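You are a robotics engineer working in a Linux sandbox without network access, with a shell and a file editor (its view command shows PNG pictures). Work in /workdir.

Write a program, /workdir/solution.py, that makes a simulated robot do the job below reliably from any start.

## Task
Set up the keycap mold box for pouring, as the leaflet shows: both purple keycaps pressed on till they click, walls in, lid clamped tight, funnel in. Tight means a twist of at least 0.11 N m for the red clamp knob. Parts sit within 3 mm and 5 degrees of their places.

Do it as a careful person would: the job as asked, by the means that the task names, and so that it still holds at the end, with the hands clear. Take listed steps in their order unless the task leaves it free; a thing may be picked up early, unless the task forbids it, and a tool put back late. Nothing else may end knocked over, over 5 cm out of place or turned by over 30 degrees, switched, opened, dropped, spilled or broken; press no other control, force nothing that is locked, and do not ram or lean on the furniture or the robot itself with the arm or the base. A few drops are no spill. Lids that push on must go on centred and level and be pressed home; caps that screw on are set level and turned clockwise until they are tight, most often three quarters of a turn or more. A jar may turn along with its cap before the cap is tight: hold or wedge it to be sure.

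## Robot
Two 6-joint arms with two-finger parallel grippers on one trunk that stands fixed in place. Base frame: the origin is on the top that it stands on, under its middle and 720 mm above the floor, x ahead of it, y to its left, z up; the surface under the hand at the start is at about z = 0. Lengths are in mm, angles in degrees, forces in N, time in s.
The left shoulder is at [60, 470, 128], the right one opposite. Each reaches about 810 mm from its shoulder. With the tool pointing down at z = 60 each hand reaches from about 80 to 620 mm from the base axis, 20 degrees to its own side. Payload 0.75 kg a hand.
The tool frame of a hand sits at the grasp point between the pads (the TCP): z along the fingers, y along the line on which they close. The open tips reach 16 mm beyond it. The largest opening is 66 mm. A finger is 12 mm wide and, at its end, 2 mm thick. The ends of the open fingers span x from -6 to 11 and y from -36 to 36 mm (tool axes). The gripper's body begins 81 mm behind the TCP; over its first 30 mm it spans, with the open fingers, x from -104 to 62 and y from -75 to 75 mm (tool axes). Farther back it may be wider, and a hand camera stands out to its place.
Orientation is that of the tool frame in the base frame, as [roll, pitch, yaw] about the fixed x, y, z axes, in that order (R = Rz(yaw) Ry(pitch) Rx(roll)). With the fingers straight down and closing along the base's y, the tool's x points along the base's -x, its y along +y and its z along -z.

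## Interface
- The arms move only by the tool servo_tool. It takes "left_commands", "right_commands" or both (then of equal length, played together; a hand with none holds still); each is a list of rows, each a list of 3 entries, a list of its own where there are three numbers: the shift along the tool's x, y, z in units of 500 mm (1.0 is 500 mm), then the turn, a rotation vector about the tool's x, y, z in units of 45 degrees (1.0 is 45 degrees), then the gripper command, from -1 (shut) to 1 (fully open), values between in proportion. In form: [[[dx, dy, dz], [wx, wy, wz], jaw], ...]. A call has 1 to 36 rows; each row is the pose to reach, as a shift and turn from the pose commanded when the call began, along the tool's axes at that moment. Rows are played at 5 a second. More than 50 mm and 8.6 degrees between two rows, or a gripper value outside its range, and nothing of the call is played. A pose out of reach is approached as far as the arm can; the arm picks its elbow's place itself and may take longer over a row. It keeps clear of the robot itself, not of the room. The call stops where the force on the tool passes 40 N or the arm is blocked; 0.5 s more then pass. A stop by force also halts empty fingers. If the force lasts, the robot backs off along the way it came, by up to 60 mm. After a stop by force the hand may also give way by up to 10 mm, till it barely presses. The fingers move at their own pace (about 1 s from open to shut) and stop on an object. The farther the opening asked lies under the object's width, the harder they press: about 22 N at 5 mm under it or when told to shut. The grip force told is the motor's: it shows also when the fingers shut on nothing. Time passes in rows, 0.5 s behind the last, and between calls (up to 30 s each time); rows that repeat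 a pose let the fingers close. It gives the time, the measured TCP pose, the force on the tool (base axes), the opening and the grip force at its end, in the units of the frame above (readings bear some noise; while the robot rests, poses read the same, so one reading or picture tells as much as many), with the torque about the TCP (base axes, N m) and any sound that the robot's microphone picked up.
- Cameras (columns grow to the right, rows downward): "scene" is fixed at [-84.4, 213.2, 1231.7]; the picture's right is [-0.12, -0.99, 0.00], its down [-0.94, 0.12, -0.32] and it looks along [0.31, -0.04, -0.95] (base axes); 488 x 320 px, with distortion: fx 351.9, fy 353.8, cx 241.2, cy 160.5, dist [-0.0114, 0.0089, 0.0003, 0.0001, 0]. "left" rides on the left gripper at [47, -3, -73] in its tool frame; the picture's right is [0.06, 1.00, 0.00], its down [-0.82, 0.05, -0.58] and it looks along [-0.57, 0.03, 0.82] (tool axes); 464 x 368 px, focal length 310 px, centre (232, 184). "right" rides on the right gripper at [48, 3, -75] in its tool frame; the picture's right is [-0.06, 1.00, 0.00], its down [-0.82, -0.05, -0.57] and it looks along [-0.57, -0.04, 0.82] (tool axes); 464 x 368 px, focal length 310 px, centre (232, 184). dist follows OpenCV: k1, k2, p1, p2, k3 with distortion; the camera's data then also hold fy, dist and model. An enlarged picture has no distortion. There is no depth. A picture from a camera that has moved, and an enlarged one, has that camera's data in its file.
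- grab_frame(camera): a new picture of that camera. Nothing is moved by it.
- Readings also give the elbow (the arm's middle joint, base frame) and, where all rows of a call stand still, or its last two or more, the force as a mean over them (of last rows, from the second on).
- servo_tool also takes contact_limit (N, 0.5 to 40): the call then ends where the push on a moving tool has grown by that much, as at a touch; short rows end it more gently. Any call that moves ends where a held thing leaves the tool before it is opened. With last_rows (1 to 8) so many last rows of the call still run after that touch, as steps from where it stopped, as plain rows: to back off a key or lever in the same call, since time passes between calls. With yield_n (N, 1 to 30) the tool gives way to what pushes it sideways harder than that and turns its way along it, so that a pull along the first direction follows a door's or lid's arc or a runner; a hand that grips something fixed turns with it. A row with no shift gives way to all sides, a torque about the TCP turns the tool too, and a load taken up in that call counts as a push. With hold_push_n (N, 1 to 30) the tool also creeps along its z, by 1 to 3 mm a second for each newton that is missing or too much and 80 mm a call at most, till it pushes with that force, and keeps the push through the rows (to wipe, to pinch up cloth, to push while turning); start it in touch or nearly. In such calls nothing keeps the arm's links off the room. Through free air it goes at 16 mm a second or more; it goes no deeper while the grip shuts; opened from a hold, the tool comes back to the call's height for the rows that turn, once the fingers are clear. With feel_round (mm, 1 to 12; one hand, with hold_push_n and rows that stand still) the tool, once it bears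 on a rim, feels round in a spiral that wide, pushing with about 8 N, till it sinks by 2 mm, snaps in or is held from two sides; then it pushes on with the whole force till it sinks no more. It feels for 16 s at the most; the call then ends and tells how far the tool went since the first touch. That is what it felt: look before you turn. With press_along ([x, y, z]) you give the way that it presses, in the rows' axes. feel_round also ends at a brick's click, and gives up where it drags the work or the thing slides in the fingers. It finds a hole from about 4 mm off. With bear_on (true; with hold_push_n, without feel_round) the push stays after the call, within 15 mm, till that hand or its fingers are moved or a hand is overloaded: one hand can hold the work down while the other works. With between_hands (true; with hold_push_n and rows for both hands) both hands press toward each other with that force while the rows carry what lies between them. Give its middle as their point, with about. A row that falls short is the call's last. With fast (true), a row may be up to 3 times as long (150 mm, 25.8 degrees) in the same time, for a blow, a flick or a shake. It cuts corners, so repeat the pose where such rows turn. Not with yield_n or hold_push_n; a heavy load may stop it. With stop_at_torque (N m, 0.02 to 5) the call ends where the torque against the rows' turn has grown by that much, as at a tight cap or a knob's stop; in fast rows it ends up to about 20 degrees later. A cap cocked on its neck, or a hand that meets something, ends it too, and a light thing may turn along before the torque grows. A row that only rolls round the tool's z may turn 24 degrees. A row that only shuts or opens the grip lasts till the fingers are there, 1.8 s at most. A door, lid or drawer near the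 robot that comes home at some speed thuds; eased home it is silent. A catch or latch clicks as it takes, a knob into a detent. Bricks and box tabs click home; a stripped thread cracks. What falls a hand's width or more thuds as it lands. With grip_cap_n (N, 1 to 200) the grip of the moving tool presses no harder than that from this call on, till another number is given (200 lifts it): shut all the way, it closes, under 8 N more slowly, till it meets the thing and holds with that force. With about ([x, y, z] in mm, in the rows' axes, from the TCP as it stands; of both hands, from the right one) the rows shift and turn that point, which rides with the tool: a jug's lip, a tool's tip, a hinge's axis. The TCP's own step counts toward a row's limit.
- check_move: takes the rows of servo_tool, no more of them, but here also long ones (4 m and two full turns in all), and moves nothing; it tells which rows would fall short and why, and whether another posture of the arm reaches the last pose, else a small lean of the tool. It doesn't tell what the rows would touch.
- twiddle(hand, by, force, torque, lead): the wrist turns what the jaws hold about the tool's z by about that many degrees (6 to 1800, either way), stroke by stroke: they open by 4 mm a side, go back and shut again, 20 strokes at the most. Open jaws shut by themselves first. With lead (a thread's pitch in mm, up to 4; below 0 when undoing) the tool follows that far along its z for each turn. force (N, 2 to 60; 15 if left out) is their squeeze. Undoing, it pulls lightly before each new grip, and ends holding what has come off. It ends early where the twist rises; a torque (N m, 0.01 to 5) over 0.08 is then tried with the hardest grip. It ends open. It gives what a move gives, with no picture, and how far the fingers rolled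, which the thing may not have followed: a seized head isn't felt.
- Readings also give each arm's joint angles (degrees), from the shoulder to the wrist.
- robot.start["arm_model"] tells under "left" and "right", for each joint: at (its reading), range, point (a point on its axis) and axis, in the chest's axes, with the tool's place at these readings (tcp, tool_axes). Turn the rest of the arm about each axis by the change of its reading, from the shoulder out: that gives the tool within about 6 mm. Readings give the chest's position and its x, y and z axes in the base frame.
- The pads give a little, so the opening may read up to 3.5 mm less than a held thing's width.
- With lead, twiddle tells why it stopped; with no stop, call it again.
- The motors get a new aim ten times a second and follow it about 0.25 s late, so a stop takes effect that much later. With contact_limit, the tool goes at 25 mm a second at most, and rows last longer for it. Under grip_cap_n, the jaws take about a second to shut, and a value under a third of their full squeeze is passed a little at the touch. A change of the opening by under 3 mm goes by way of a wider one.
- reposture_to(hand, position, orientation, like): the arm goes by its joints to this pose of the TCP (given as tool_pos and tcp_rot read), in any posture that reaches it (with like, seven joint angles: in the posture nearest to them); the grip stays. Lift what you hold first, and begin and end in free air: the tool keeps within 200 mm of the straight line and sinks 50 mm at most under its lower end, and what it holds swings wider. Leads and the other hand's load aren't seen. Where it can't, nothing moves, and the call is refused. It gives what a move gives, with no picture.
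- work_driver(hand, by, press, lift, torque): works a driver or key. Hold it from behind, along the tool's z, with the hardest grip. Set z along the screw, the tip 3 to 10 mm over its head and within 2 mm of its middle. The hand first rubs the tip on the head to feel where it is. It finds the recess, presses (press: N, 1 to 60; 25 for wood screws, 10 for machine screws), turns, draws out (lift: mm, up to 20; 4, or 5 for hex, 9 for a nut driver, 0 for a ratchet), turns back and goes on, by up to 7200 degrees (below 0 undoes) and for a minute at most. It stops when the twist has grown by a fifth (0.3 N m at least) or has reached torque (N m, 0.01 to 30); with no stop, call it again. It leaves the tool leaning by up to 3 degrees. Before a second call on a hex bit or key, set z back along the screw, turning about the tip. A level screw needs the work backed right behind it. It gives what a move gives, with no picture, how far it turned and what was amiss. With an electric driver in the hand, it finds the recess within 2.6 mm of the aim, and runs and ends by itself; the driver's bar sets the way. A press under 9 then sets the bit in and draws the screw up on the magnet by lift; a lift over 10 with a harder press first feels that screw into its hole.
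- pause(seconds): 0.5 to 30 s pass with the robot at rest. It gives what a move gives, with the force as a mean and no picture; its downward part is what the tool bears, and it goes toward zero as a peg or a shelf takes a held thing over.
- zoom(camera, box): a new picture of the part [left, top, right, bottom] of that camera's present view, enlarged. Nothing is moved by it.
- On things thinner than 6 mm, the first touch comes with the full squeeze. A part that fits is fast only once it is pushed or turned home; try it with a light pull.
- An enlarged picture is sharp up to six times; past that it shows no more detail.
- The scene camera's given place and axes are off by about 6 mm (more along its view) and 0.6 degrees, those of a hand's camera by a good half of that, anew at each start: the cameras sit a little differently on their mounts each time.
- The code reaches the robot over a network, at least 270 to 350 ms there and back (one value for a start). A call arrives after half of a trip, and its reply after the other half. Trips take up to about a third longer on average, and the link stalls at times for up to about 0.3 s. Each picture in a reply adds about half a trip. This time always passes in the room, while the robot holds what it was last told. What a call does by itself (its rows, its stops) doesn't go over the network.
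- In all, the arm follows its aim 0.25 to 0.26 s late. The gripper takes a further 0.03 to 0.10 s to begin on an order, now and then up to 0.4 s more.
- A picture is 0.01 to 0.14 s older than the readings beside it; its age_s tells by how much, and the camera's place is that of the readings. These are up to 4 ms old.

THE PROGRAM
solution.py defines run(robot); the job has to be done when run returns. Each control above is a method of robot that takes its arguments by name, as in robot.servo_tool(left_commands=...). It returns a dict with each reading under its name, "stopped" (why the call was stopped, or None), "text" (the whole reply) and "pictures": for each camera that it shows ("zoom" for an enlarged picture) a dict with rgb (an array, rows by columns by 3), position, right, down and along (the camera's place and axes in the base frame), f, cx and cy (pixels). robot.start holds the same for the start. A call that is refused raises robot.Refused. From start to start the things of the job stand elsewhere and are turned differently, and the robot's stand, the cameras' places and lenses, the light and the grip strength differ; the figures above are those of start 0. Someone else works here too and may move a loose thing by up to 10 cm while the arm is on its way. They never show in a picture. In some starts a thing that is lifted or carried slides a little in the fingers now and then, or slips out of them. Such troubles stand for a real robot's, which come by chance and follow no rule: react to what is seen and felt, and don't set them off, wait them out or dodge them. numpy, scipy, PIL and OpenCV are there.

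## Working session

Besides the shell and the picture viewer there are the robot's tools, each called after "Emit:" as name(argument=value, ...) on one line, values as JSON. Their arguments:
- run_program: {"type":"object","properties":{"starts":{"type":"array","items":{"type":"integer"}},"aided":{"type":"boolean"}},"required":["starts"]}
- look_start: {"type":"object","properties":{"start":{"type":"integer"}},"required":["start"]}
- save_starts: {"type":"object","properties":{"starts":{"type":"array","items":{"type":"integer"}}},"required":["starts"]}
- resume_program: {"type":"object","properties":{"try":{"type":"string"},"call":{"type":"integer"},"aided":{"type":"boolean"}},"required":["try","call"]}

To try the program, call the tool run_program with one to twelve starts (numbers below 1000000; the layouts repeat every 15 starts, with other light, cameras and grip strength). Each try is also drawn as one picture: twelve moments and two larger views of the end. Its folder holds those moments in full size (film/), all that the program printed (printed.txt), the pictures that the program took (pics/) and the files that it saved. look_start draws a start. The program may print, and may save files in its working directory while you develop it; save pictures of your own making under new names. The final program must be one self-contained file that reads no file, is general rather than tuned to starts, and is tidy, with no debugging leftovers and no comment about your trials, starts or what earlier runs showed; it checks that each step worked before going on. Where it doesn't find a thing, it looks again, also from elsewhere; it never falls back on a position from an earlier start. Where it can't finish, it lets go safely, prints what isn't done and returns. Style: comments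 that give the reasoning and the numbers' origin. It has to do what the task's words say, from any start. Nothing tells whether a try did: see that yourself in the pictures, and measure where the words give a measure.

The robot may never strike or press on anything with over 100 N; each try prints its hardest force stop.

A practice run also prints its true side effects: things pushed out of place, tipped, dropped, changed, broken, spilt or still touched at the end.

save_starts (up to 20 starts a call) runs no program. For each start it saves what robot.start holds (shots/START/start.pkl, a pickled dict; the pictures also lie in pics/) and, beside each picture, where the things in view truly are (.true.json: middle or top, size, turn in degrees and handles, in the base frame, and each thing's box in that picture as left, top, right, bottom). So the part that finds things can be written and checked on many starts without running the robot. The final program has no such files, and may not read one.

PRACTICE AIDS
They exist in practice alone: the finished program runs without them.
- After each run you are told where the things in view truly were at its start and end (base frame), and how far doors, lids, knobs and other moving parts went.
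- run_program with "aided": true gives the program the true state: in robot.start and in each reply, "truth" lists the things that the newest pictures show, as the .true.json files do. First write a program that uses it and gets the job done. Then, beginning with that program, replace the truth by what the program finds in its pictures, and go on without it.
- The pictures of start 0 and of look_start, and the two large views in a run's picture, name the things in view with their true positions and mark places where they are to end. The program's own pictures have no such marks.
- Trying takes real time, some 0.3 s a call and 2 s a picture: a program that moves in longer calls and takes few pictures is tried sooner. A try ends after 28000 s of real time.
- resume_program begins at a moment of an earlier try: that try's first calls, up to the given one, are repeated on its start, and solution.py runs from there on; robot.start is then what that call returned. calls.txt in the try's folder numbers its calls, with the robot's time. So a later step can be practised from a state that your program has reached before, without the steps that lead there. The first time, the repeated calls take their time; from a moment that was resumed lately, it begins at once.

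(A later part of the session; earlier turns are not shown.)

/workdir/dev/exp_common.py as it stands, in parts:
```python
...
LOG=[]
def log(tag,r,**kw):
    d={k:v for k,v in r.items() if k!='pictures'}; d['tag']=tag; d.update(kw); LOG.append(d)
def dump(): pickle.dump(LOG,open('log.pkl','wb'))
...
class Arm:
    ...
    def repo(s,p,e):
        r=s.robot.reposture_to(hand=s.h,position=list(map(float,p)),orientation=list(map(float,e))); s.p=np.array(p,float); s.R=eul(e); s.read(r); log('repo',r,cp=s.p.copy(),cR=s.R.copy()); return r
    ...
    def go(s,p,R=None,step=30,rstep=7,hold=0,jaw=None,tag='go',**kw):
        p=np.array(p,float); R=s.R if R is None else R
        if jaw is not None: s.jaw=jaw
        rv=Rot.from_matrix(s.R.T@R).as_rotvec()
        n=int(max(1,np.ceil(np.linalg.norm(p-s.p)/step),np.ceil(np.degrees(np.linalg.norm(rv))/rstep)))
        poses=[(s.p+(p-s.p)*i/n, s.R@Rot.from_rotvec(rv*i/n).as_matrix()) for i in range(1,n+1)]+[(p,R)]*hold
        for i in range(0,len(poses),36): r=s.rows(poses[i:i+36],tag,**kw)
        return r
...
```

View /workdir/pics/parts.png

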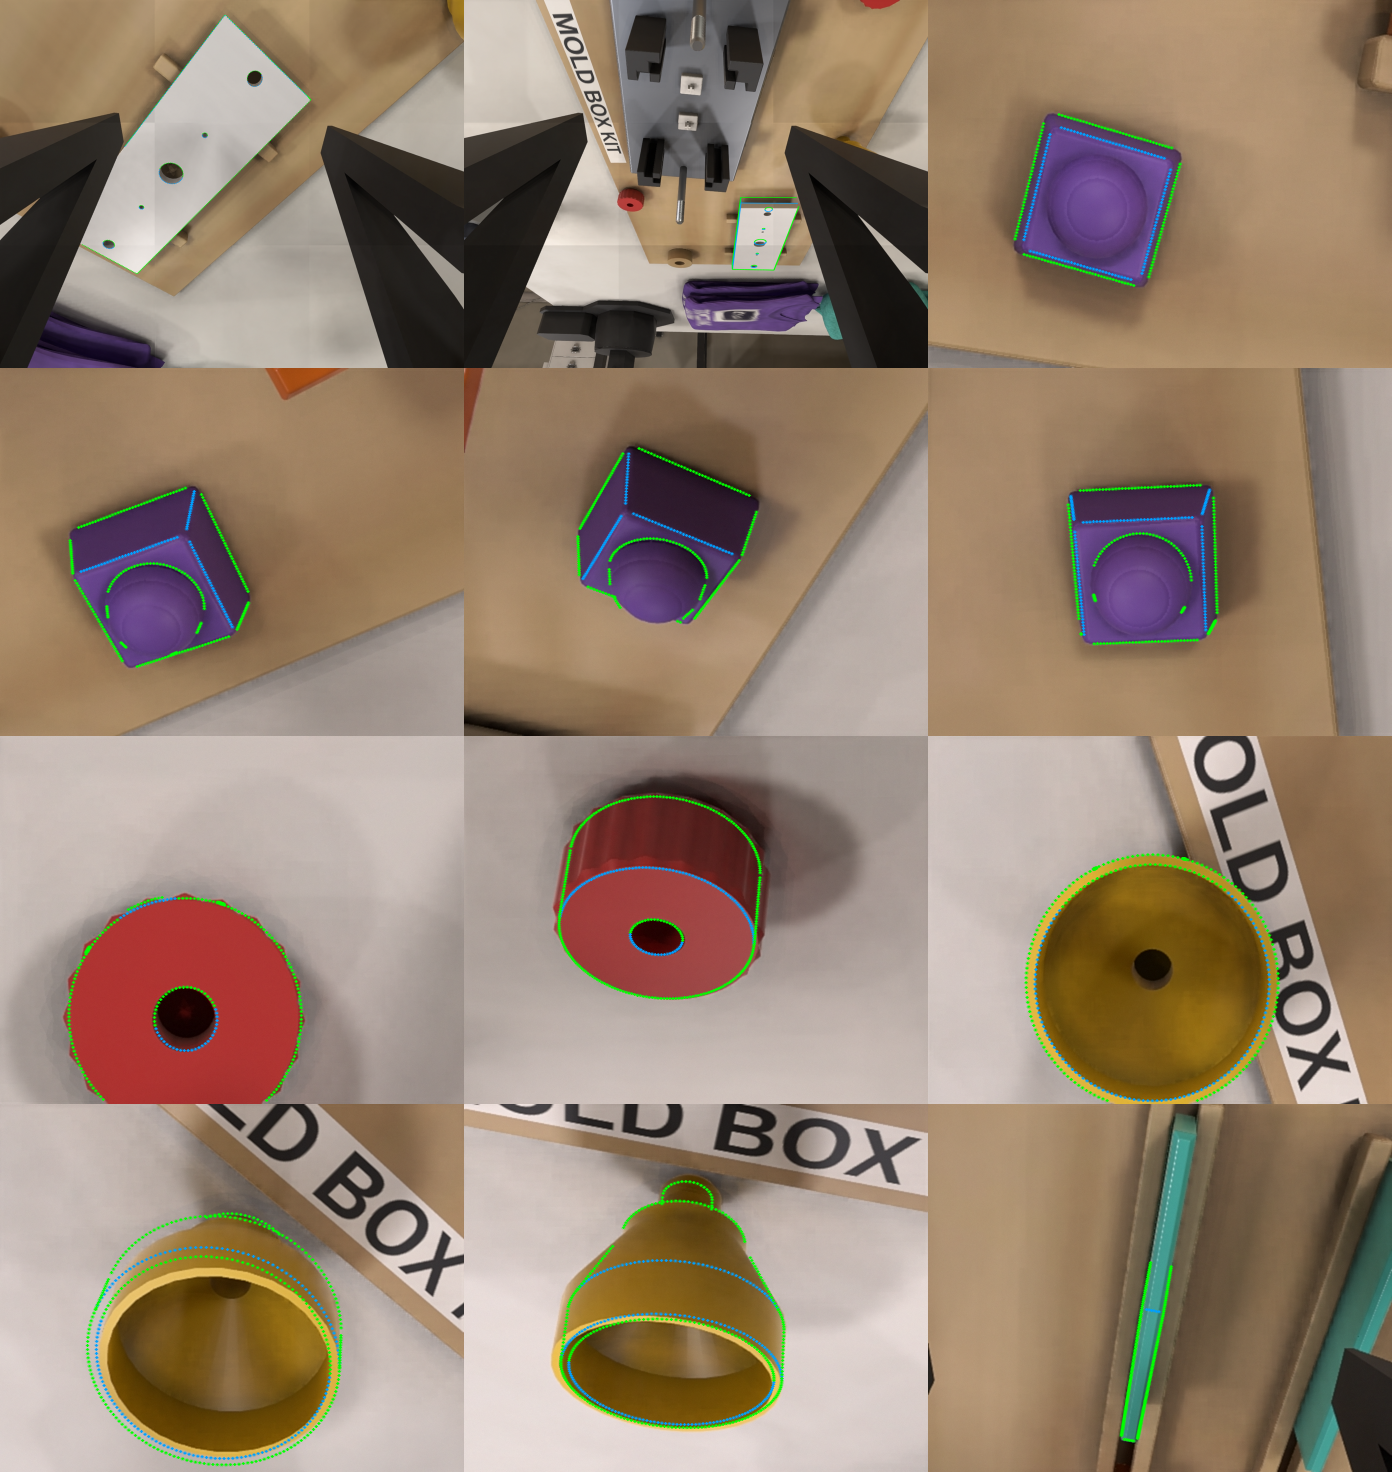

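```bash
cd /workdir; cat > dev/exp5.py <<'E'
def run(robot):
    log('start',robot.start)
    A=Arm(robot,'left'); base=[a for a in robot.start['truth'] if a['name']=='mold box base'][0]
    if base['yaw']==82:
        A.repo([230,60,120],[180,0,150]); P=A.p.copy(); R=A.R.copy()
        for ax in range(3):
            for d in [-3,0]+list(np.arange(1,26)*0.1)+list(2.5-np.arange(1,16)*0.1):
                A.go(P,Rot.from_rotvec(np.eye(3)[ax]*np.radians(d)).as_matrix()@R,tag=f'r{ax}'); LOG[-1]['d']=d
            A.go(P,R)
    elif base['yaw']==-90:
        A.repo([230,60,120],[180,0,150]); P=A.p.copy(); R=A.R.copy()
        for ax in range(3):
            for d in [-15,0]+list(np.arange(1,21)*0.2*(-1 if ax==2 else 1))+list((4-np.arange(1,21)*0.5)*(-1 if ax==2 else 1)):
                if ax==2 and d==-15: d=15
                A.go(P+np.eye(3)[ax]*d,R,tag=f'p{ax}'); LOG[-1]['d']=d
    else:
        def pr(t): print(t,A.p.round(1),A.mp,A.r['left_tcp_rot'],A.F,A.r['stopped'],A.r['time'])
        A.repo([240,0,120],[180,0,150]); A.go([240,0,120],jaw=-1); A.go([240,0,50],hold=3); pr('free')
        for z in range(40,0,-3):
            A.go([240,0,z],hold=1); pr('down')
            if A.r['stopped'] or A.F[2]>25: break
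        A.go([240,0,70]); A.go([240,0,50],hold=3); pr('free')
        A.go([240,0,10],step=2,contact_limit=4); pr('contact'); print(A.r['text'][:200]); z=A.mp[2]
        A.go(A.p,hold=2); pr('same')
        A.go(A.p+[0,0,50]); A.go(A.p-[0,0,20],hold=3); pr('up30')
        A.repo([240,0,70],[180,0,150]); A.go([240,0,z+5],hold=3); pr('near')
        A.go(A.p,hold=14,hold_push_n=8); pr('push'); print(A.r['text'][:200])
        A.go(A.p,hold=2); pr('same')
        A.go(A.p+[0,0,50]); A.go(A.p-[0,0,20],hold=3); pr('up30')
        A.repo([240,0,70],[180,0,150]); A.go([240,0,z+5],hold=3); pr('near')
        A.go(A.p,hold=14,hold_push_n=8,feel_round=2); pr('feel'); print(A.r['text'][-600:])
        A.go(A.p+[0,0,50]); A.go(A.p-[0,0,20],hold=3); pr('up30')
        print(robot.check_move(left_commands=[[[0,0,-.1],[0,0,0],1],[[.4,0,-.1],[0,0,0],1],[[-1.4,0,-.1],[0,0,0],1]]))
    dump()
E
cat dev/exp_common.py dev/exp5.py > solution.py
```

```text
(no output)
```

Emit:
run_program(starts=[1,2,13], aided=true)

```text
start 1: the program ran to its end; ended at 136 s after 130 calls; force stops 0; side effects: none; picture: runs/010_start1/film.png
truly, at the start (base frame, mm): mold box base middle [243.0, 150.0, 40.0], turned 82.0 degrees; long mold wall middle [332.0, 374.0, 24.0], turned -90.0 degrees; short mold wall middle [332.0, 282.0, 24.0], turned -90.0 degrees; long mold wall middle [277.0, 374.0, 24.0], turned -90.0 degrees; short mold wall middle [277.0, 282.0, 24.0], turned -90.0 degrees; white mold lid middle [312.0, -58.0, 18.0], turned -90.0 degrees; yellow pouring funnel middle [359.0, 99.0, 28.0], turned -73.0 degrees; purple master keycap middle [360.0, 344.0, 15.0], turned 130.0 degrees; red clamp knob middle [176.0, 26.0, 14.0], turned -153.0 degrees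; purple master keycap middle [433.0, 190.0, 8.0], turned -163.0 degrees; red clamp knob middle [340.0, 217.0, 14.0], turned -128.0 degrees; folded purple t-shirt middle [321.0, -331.0, 31.0], turned -89.0 degrees; folded purple t-shirt middle [314.0, -326.0, 10.0], turned -91.0 degrees; teal t-shirt middle [556.0, -339.0, 28.0]; leaflet middle [523.0, 465.0, 133.0], turned -89.0 degrees; orange t-shirt middle [308.0, 619.0, 28.0]
truly, at the end (base frame, mm): mold box base middle [243.0, 150.0, 40.0], turned 82.0 degrees; long mold wall middle [332.0, 374.0, 24.0], turned -90.0 degrees; short mold wall middle [332.0, 282.0, 24.0], turned -90.0 degrees; white mold lid middle [312.0, -58.0, 18.0], turned -90.0 degrees; yellow pouring funnel middle [359.0, 99.0, 28.0], turned -73.0 degrees; purple master keycap middle [360.0, 344.0, 15.0], turned 130.0 degrees; red clamp knob middle [176.0, 26.0, 14.0], turned -153.0 degrees; purple master keycap middle [433.0, 190.0, 8.0], turned -163.0 degrees; red clamp knob middle [340.0, 217.0, 14.0], turned -128.0 degrees; mold box kit board middle [272.0, 144.0, 11.0], turned -90.0 degrees; folded purple t-shirt middle [321.0, -331.0, 31.0], turned -89.0 degrees; folded purple t-shirt middle [314.0, -326.0, 10.0], turned -91.0 degrees; teal t-shirt middle [556.0, -339.0, 28.0]

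start 2: the program ran to its end; ended at 139 s after 127 calls; force stops 0; side effects: none; picture: runs/010_start2/film.png
truly, at the start (base frame, mm): mold box base middle [275.0, 140.0, 40.0], turned -90.0 degrees; long mold wall middle [335.0, 370.0, 24.0], turned -90.0 degrees; short mold wall middle [335.0, 278.0, 24.0], turned -90.0 degrees; long mold wall middle [280.0, 370.0, 24.0], turned -90.0 degrees; short mold wall middle [280.0, 278.0, 24.0], turned -90.0 degrees; white mold lid middle [315.0, -63.0, 18.0], turned -90.0 degrees; yellow pouring funnel middle [116.0, 79.0, 14.0], turned -75.0 degrees; red clamp knob middle [233.0, 256.0, 14.0], turned -43.0 degrees; purple master keycap middle [467.0, 204.0, 8.0], turned -54.0 degrees; red clamp knob middle [400.0, 177.0, 7.0], turned -163.0 degrees; folded purple t-shirt middle [321.0, -331.0, 31.0], turned -89.0 degrees; folded purple t-shirt middle [314.0, -326.0, 10.0], turned -91.0 degrees; teal t-shirt middle [556.0, -339.0, 28.0]; leaflet middle [525.0, 540.0, 133.0], turned -90.0 degrees; orange t-shirt middle [308.0, 619.0, 28.0]; mold box kit board middle [275.0, 140.0, 11.0], turned -90.0 degrees
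truly, at the end (base frame, mm): mold box base middle [275.0, 140.0, 40.0], turned -90.0 degrees; long mold wall middle [335.0, 370.0, 24.0], turned -90.0 degrees; short mold wall middle [335.0, 278.0, 24.0], turned -90.0 degrees; long mold wall middle [280.0, 370.0, 24.0], turned -90.0 degrees; short mold wall middle [280.0, 278.0, 24.0], turned -90.0 degrees; white mold lid middle [315.0, -63.0, 18.0], turned -90.0 degrees; yellow pouring funnel middle [116.0, 79.0, 14.0], turned -75.0 degrees; red clamp knob middle [233.0, 256.0, 14.0], turned -43.0 degrees; purple master keycap middle [467.0, 204.0, 8.0], turned -54.0 degrees; red clamp knob middle [400.0, 177.0, 7.0], turned -163.0 degrees; mold box kit board middle [275.0, 140.0, 11.0], turned -90.0 degrees; folded purple t-shirt middle [321.0, -331.0, 31.0], turned -89.0 degrees; folded purple t-shirt middle [314.0, -326.0, 10.0], turned -91.0 degrees; teal t-shirt middle [556.0, -339.0, 28.0]

start 13: the program crashed; ended at 0 s after 1 calls; force stops 0; side effects: none; picture: runs/010_start13/film.png
truly, at the start (base frame, mm): mold box base middle [148.0, 136.0, 37.0], turned -85.0 degrees; long mold wall middle [335.0, 370.0, 24.0], turned -90.0 degrees; short mold wall middle [335.0, 278.0, 24.0], turned -90.0 degrees; long mold wall middle [280.0, 370.0, 24.0], turned -90.0 degrees; short mold wall middle [280.0, 278.0, 24.0], turned -90.0 degrees; white mold lid middle [315.0, -63.0, 18.0], turned -90.0 degrees; yellow pouring funnel middle [130.0, -7.0, 21.0], turned 4.0 degrees; purple master keycap middle [366.0, 479.0, 8.0], turned 112.0 degrees; red clamp knob middle [367.0, 200.0, 14.0], turned 127.0 degrees; purple master keycap middle [189.0, 426.0, 15.0], turned 163.0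 degrees; red clamp knob middle [226.0, -95.0, 14.0], turned -149.0 degrees; mold box kit board middle [275.0, 140.0, 11.0], turned -90.0 degrees; leaflet middle [526.0, 558.0, 133.0], turned -88.0 degrees; orange t-shirt middle [308.0, 618.0, 28.0]; folded purple t-shirt middle [320.0, -331.0, 31.0], turned -89.0 degrees; folded purple t-shirt middle [314.0, -326.0, 10.0], turned -91.0 degrees
truly, at the end (base frame, mm): mold box base middle [148.0, 136.0, 37.0], turned -85.0 degrees; long mold wall middle [335.0, 370.0, 24.0], turned -90.0 degrees; short mold wall middle [335.0, 278.0, 24.0], turned -90.0 degrees; long mold wall middle [280.0, 370.0, 24.0], turned -90.0 degrees; short mold wall middle [280.0, 278.0, 24.0], turned -90.0 degrees; white mold lid middle [315.0, -63.0, 18.0], turned -90.0 degrees; yellow pouring funnel middle [130.0, -7.0, 21.0], turned 4.0 degrees; purple master keycap middle [366.0, 479.0, 8.0], turned 112.0 degrees; red clamp knob middle [367.0, 200.0, 14.0], turned 127.0 degrees; purple master keycap middle [189.0, 426.0, 15.0], turned 163.0 degrees; red clamp knob middle [226.0, -95.0, 14.0], turned -149.0 degrees; mold box kit board middle [275.0, 140.0, 11.0], turned -90.0 degrees; leaflet middle [526.0, 558.0, 133.0], turned -88.0 degrees; orange t-shirt middle [308.0, 618.0, 28.0]; folded purple t-shirt middle [320.0, -331.0, 31.0], turned -89.0 degrees; folded purple t-shirt middle [314.0, -326.0, 10.0], turned -91.0 degrees
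Traceback (most recent call last):
  File "solution.py", line 61, in run
    A.repo([240,0,120],[180,0,150]); A.go([240,0,120],jaw=-1); A.go([240,0,50],hold=3); pr('free')
    ~~~~~~^^^^^^^^^^^^^^^^^^^^^^^^^
  File "solution.py", line 25, in repo
    r=s.robot.reposture_to(hand=s.h,position=list(map(float,p)),orientation=list(map(float,e))); s.p=np.array(p,float); s.R=eul(e); s.read(r); log('repo',r,cp=s.p.copy(),cR=s.R.copy()); return r
Refused: it found no way there; nothing moved
```

```bash
cd /workdir; ls; ls dev runs; wc -l dev/*.py; cat dev/p0_head.py dev/p1_geometry.py
```

```text
dev
pics
runs
shots
solution.py
start0
dev:
a2.py
a3.pkl
a3.py
a3b.py
a3c.py
a4.py
ba0.py
exp1.py
exp2.py
exp3.py
exp4.py
exp5.py
exp_common.py
kin0.py
mounts.pkl
p0_head.py
p1_geometry.py
p2_shape.py
p4_fit.py
t_base.py
t_fing.py
t_fing2.py
t_parts.py
tools.py

runs:
002_start1
003_start0
004_start1
005_start1
006_start1
007_start0
007_start12
007_start15
008_start1
008_start2
009_start1
009_start4
010_start1
010_start13
010_start2
    9 dev/a2.py
   19 dev/a3.py
   25 dev/a3b.py
   32 dev/a3c.py
   19 dev/a4.py
   31 dev/ba0.py
   20 dev/exp1.py
   19 dev/exp2.py
   34 dev/exp3.py
   37 dev/exp4.py
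   34 dev/exp5.py
   43 dev/exp_common.py
   23 dev/kin0.py
    8 dev/p0_head.py
   79 dev/p1_geometry.py
  117 dev/p2_shape.py
  156 dev/p4_fit.py
   29 dev/t_base.py
   29 dev/t_fing.py
   56 dev/t_fing2.py
   35 dev/t_parts.py
   41 dev/tools.py
  895 total
import collections
import itertools

import cv2
import numpy as np
from scipy.optimize import least_squares
from scipy.spatial import ConvexHull
from scipy.spatial.transform import Rotation
# ======================================================================================
# Poses: 4 x 4 matrices, lengths in mm, angles in degrees unless a name says otherwise
# ======================================================================================

EX, EY, EZ = np.eye(3)


def pose(R=None, p=(0, 0, 0)):
    T = np.eye(4)
    if R is not None:
        T[:3, :3] = R
    T[:3, 3] = p
    return T


def shift(x=0.0, y=0.0, z=0.0):
    return pose(p=(x, y, z))


def turn(axis, degrees):
    return pose(Rotation.from_rotvec(unit(axis) * np.radians(degrees)).as_matrix())


def inv(T):
    return pose(T[:3, :3].T, -T[:3, :3].T @ T[:3, 3])


def apply(T, points):
    return np.asarray(points, float) @ T[:3, :3].T + T[:3, 3]


def unit(v):
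    v = np.asarray(v, float)
    return v / np.maximum(np.linalg.norm(v, axis=-1, keepdims=True), 1e-12)


def norm(v):
    return float(np.linalg.norm(v))


def rotvec(R):
    """The rotation vector of a matrix, in radians."""
    return Rotation.from_matrix(R[:3, :3]).as_rotvec()


def nudge(T, step):
    """T shifted by step[:3] and turned about its own origin by step[3:] (outer axes, radians)."""
    return pose(Rotation.from_rotvec(step[3:]).as_matrix() @ T[:3, :3], T[:3, 3] + step[:3])


def difference(A, B):
    """The step with nudge(B, step) == A."""
    return np.r_[A[:3, 3] - B[:3, 3], rotvec(A[:3, :3] @ B[:3, :3].T)]


def apart(A, B):
    """The distance and the angle between two poses."""
    d = difference(A, B)
    return norm(d[:3]), np.degrees(norm(d[3:]))


def angle(a, b):
    return float(np.degrees(np.arccos(np.clip(unit(a) @ unit(b), -1, 1))))


def heading(v):
    return float(np.degrees(np.arctan2(v[1], v[0])))


def wrap(degrees, period=360.0):
    return (degrees + period / 2) % period - period / 2


def swing(a, b):
    """The shortest turn that takes direction a to direction b."""
    axis = np.cross(unit(a), unit(b))
    if norm(axis) < 1e-9:
        axis = np.cross(a, EX if abs(unit(a)[0]) < 0.9 else EY)
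    return turn(axis, angle(a, b))
```

```bash
cd /workdir; cat dev/p2_shape.py dev/p4_fit.py
```

```text
# ======================================================================================
# Shapes: the edges that a picture of a thing shows, and the solids that hide them
# ======================================================================================


class Shape:
    """Points on a thing's edges and round faces, and convex solids that stand for its body.

    An edge point is a row: place, tangent, the normals of its two faces, bevel radius, tone.
    The tone tells whether the thing is brighter (1) or darker (-1) than what lies round it.
    """

    def __init__(self, step=1.5):
        self.step = step
        self.edges = np.zeros((0, 14))
        self.rounds = np.zeros((0, 7))      # axis x, axis y, radius, z, normal (out, up), tone
        self.solids = []                    # planes n.x <= d, as rows (n, d)
        self.corners = np.zeros((0, 3))

    def edge(self, a, b, n1, n2, bevel=0.0, tone=0):
        a, b = np.array(a, float), np.array(b, float)
        count = max(2, int(round(norm(b - a) / self.step)))
        along = (np.arange(count)[:, None] + 0.5) / count
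        rest = np.tile(np.r_[unit(b - a), unit(n1), unit(n2), bevel, tone], (count, 1))
        self.edges = np.vstack([self.edges, np.c_[a + along * (b - a), rest]])

    def solid(self, points):
        hull = ConvexHull(points)
        planes = np.unique(hull.equations.round(6), axis=0)
        self.solids.append(planes * [1, 1, 1, -1])
        self.corners = np.vstack([self.corners, np.asarray(points)[hull.vertices]])

    def block(self, low, high):
        self.solid(np.array(list(itertools.product(*zip(low, high))), float))

    def prism(self, foot, top, bevel=0.0, tone=0, convex=True):
        """A body between two outlines, which run anticlockwise seen from above."""
        foot, top = np.array(foot, float), np.array(top, float)
        sides = unit(np.cross(np.roll(foot, -1, 0) - foot, top - foot))
        for i, side in enumerate(sides):
            j = (i + 1) % len(foot)
            self.edge(foot[i], foot[j], side, -EZ, bevel, tone)
            self.edge(top[i], top[j], side, EZ, bevel, tone)
            if np.cross(side, sides[j]) @ (top[j] - foot[j]) > 0:
                self.edge(foot[j], top[j], side, sides[j], bevel, tone)
        if convex:
            self.solid(np.vstack([foot, top]))

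    def box(self, half_x, half_y, z0, z1, at=(0, 0), taper=0.0, bevel=0.0, tone=0):
        def outline(inset, z):
            return [(at[0] + sx * (half_x - inset), at[1] + sy * (half_y - inset), z)
                    for sx, sy in ((1, -1), (1, 1), (-1, 1), (-1, -1))]
        self.prism(outline(bevel, z0 + bevel), outline(bevel + taper, z1 - bevel), bevel, tone)

    def ring(self, radius, z, n1, n2, at=(0, 0), tone=0):
        """A circular edge; its faces' normals are given as (outward, upward)."""
        count = max(10, int(2 * np.pi * radius / self.step))
        a = 2 * np.pi * (np.arange(count) + 0.5) / count
        out = np.c_[np.cos(a), np.sin(a), 0 * a]
        rows = np.c_[out * radius + [at[0], at[1], z], np.cross(EZ, out),
                     unit(out * n1[0] + EZ * n1[1]), unit(out * n2[0] + EZ * n2[1]),
                     0 * a, 0 * a + tone]
        self.edges = np.vstack([self.edges, rows])

    def lathe(self, profile, at=(0, 0), tone=0, solid=True):
        """A round face from its (radius, z) profile, bottom up. Only its outline shows."""
        profile = np.array(profile, float)
        for a, b in zip(profile, profile[1:]):
            count = max(1, int(round(norm(b - a) / self.step)))
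            normal = unit([b[1] - a[1], a[0] - b[0]])
            rows = [np.r_[at, a + (b - a) * (k + 0.5) / count, normal, tone] for k in range(count)]
            self.rounds = np.vstack([self.rounds, rows])
        if solid:
            around = np.radians(np.arange(0, 360, 30))
            self.solid(np.array([(at[0] + r * np.cos(t), at[1] + r * np.sin(t), z)
                                 for r, z in profile for t in around]))

    def outline(self, eye):
        """Edge points that face an eye: place, tangent, outward way, tone, whether on the outline."""
        e = self.edges
        view = unit(eye - e[:, :3])
        f1, f2 = np.sum(e[:, 6:9] * view, 1), np.sum(e[:, 9:12] * view, 1)
        keep = (np.maximum(f1, f2) > 0.02) & (np.abs(np.sum(e[:, 3:6] * view, 1)) < 0.97)
        e, view, rim = e[keep], view[keep], (np.minimum(f1, f2) <= 0.02)[keep]
        middle = unit(e[:, 6:9] + e[:, 9:12])
        out = unit(np.cross(e[:, 3:6], view))
        out *= np.where(np.sum(out * middle, 1) < 0, -1, 1)[:, None]
        places = e[:, :3] + e[:, 12:13] * np.where(rim[:, None], out, middle)
        parts = [(places, e[:, 3:6], out, e[:, 13] * rim, rim)]

        # A round face's outline lies where its normal is square to the line of sight.
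        r = self.rounds
        to_eye = eye[:2] - r[:, :2]
        cosine = ((r[:, 4] * r[:, 2] + r[:, 5] * (r[:, 3] - eye[2]))
                  / (r[:, 4] * np.linalg.norm(to_eye, axis=1) + 1e-9))
        keep = np.abs(cosine) < 0.995
        r, to_eye, cosine = r[keep], to_eye[keep], cosine[keep]
        for sign in (1, -1):
            a = np.arctan2(to_eye[:, 1], to_eye[:, 0]) + sign * np.arccos(cosine)
            radial = np.c_[np.cos(a), np.sin(a), 0 * a]
            places = np.c_[r[:, :2], r[:, 3]] + radial * r[:, 2:3]
            out = radial * r[:, 4:5] + EZ * r[:, 5:6]
            parts.append((places, unit(np.cross(out, eye - places)), out, r[:, 6], np.ones(len(r), bool)))
        return [np.concatenate(column) for column in zip(*parts)]

    def hides(self, points, eye, margin=-0.1):
        """Which points lie behind or inside a solid (grown by margin), seen from eye."""
        hidden = np.zeros(len(points), bool)
        rays = eye - points
        for planes in self.solids:
            room = planes[:, 3] + margin - points @ planes[:, :3].T
            rate = rays @ planes[:, :3].T
            cut = room / np.where(np.abs(rate) < 1e-9, 1e-9, rate)
            enter = np.where(rate < -1e-9, cut, 0).max(1)
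            leave = np.where(rate >= -1e-9, cut, 1).min(1)
            hidden |= np.maximum(enter, 0) < np.minimum(leave, 1)
        return hidden
# ======================================================================================
# Pictures, and fitting a shape's edges to them
# ======================================================================================


class Picture:
    """A picture with its camera's pose (x right, y down, z along the view) and lens."""

    def __init__(self, data, camera=None):
        self.rgb = np.ascontiguousarray(data["rgb"][:, :, :3])
        self.f = float(data["f"])
        # The given centre counts from the picture's corner, array indices from a pixel's middle.
        self.centre = np.array([data["cx"], data["cy"]], float) - 0.5
        self.size = np.array(self.rgb.shape[1::-1])
        self.camera = given_camera(data) if camera is None else camera
        self.blockers = []                  # (shape, pose) of what may stand in front: the fingers
        self.smooth = cv2.GaussianBlur(self.rgb.astype(np.float32), (0, 0), 0.8)

    @property
    def eye(self):
        return self.camera[:3, 3]

    def project(self, points):
        c = apply(inv(self.camera), points)
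        return c[..., :2] / np.maximum(c[..., 2:], 1.0) * self.f + self.centre

    def ray(self, pixel):
        pixel = np.asarray(pixel, float)
        flat = (pixel - self.centre) / self.f
        return unit(np.concatenate([flat, np.ones_like(flat[..., :1])], -1)) @ self.camera[:3, :3].T

    def on_level(self, pixel, z):
        """Where the ray through a pixel meets the height z."""
        ray = self.ray(pixel)
        return self.eye + ray * (z - self.eye[2]) / np.minimum(ray[..., 2:], -1e-3)

    def scale(self, point):
        """Pixels per mm at a point."""
        return self.f / max((np.asarray(point) - self.eye) @ self.camera[:3, 2], 1.0)

    def shows(self, points, border=2, others=()):
        """Which points are inside the frame and not behind the fingers or the other things."""
        points = np.atleast_2d(points)
        pixels = self.project(points)
        seen = np.all((pixels > border) & (pixels < self.size - 1 - border), axis=1)
        for shape, T, margin in [(s, T, 0.7) for s, T in self.blockers] + [(s, T, 0.3) for s, T in others]:
            back = inv(T)
            seen[seen] = ~shape.hides(apply(back, points[seen]), apply(back, self.eye), margin)
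        return seen

    def colours(self, pixels):
        xy = np.asarray(pixels, np.float32)
        flat = xy.reshape(len(xy), -1, 2)
        found = cv2.remap(self.smooth, flat, None, cv2.INTER_LINEAR, borderMode=cv2.BORDER_REPLICATE)
        return found.reshape(xy.shape[:-1] + (3,))


def given_camera(data):
    axes = np.c_[data["right"], data["down"], data["along"]]
    return pose(Rotation.from_matrix(axes).as_matrix(), data["position"])


def visible_edges(shape, T, picture, others=()):
    """The shape's edge points that the picture shows: own place, pixel, outward way, tone, on outline."""
    eye = apply(inv(T), picture.eye)
    places, tangents, outs, tones, rim = shape.outline(eye)
    keep = picture.shows(apply(T, places), others=others)
    keep[keep] = ~shape.hides(places[keep] + 0.05 * outs[keep], eye)
    places, tangents, outs = places[keep], tangents[keep], outs[keep]
    pixels = picture.project(apply(T, places))
    along = unit(picture.project(apply(T, places + 0.1 * tangents)) - pixels)
    across = np.c_[-along[:, 1], along[:, 0]]
    outward = picture.project(apply(T, places + 0.1 * outs)) - pixels
    across *= np.where(np.sum(across * outward, 1) < 0, -1, 1)[:, None]
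    return places, pixels, across, tones[keep], rim[keep]


def edge_candidates(picture, pixels, across, tones, rim, reach, paint, count=4):
    """The clearest steps of colour on a line across each edge point: offsets (px) and merits."""
    reach = int(np.ceil(reach)) + 1
    offsets = np.arange(-reach - 1, reach + 2)
    along = np.c_[-across[:, 1], across[:, 0]]
    line = pixels[:, None] + offsets[None, :, None] * across[:, None]
    colours = sum(picture.colours(line + k * along[:, None]) for k in (-1.2, 0, 1.2)) / 3
    change = (colours[:, 2:] - colours[:, :-2]) / 2
    strength = np.linalg.norm(change, axis=2)
    # Steps are judged against the local brightness, so that black on dark grey counts too.
    contrast = strength / (25 + colours[:, 1:-1].mean(2))
    merit = np.clip((contrast - 0.012) / 0.08, 0, 1) ** 0.7
    merit *= np.where(change.sum(2) * tones[:, None] > 0, 0.15, 1.0)
    if paint is not None:
        # On the outline of a coloured part its colour has to end; a shadow's edge is no good.
        own = paint_score(colours, paint)
        padded = np.pad(own, ((0, 0), (2, 2)), "edge")
        ends = np.clip(2 * (padded[:, :-6] - padded[:, 6:]), 0.05, 1)
        inside = np.clip(2 * np.minimum(padded[:, :-6], padded[:, 6:]), 0.05, 1)
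        merit *= np.where(rim[:, None], ends, 0.6 * inside)
    left, middle, right = strength[:, :-2], strength[:, 1:-1], strength[:, 2:]
    merit = np.where((middle > left) & (middle >= right), merit[:, 1:-1], 0)
    exact = offsets[2:-2] + 0.5 * (left - right) / np.minimum(left - 2 * middle + right, -1e-6)
    best = np.argsort(-merit, axis=1)[:, :count]
    merit = np.take_along_axis(merit, best, 1)
    return np.where(merit > 0, np.take_along_axis(exact, best, 1), 1e3), merit


Fit = collections.namedtuple("Fit", "pose score count weight")


def fit(shape, start, pictures, reach, spread=(30, 30, 30, 20, 20, 20), prior=None, paint=None, others=()):
    """Move a shape from `start` till its edges lie on those of the pictures.

    reach is how far off (mm) the edges may be at first. `spread` (mm and degrees, outer axes)
    tells how far the pose may be from `prior`. The score is the share of edge points that found
    their edge, and `weight` is the inverse covariance of the pose.
    """
    T = start.copy()
    prior = start if prior is None else prior
    stiffness = np.diag(1 / np.r_[spread[:3], np.radians(spread[3:])] ** 2)
    weight, score, total = stiffness, 0.0, 0
    finest = 2.5 / max(p.scale(T[:3, 3]) for p in pictures)
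    stages = [max(reach * 0.55 ** k, finest) for k in range(12) if reach * 0.55 ** k > finest * 0.55]
    for stage in stages + [finest]:
        measured = []
        for picture in pictures:
            places, pixels, across, tones, rim = visible_edges(shape, T, picture, others)
            if len(places):
                pixel_reach = np.clip(stage * picture.scale(T[:3, 3]), 2.5, 80)
                found = edge_candidates(picture, pixels, across, tones, rim, pixel_reach, paint)
                measured.append((picture, places, pixels, across, rim, pixel_reach) + found)
        total = sum(len(m[1]) for m in measured)
        if total < 12:
            return Fit(T, 0.0, total, stiffness)
        for narrowing in (0.6, 0.5, 0.4, 0.3):
            weight = stiffness.copy()
            pull = stiffness @ difference(prior, T)
            hits = wanted = 0.0
            for picture, places, pixels, across, rim, pixel_reach, offsets, merit in measured:
                points = apply(T, places)
                now = picture.project(points)
                miss = offsets - np.sum((now - pixels) * across, 1)[:, None]
                sigma = narrowing * pixel_reach
                belief = merit * np.exp(-0.5 * (miss / sigma) ** 2)
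                belief /= belief.sum(1, keepdims=True) + 0.15
                depth = (points - picture.eye) @ picture.camera[:3, 2]
                flat = np.sum((now - picture.centre) * across, 1)
                slope = np.c_[picture.f * across, -flat] / depth[:, None] @ picture.camera[:3, :3].T
                J = np.c_[slope, np.cross(points - T[:3, 3], slope)]
                # Inner edges are rounded and shaded, so they count less than the outline.
                trust = np.where(rim, 1.0, 0.3)
                weight += J.T @ (J * (trust * belief.sum(1))[:, None]) / sigma ** 2
                pull += J.T @ (trust * np.sum(belief * miss, 1)) / sigma ** 2
                hits += trust @ np.any((np.abs(miss) < 1.3) & (merit > 0.15), axis=1)
                wanted += trust.sum()
            T = nudge(T, np.linalg.solve(weight, pull))
            score = hits / wanted
    return Fit(T, score, total, weight)
```

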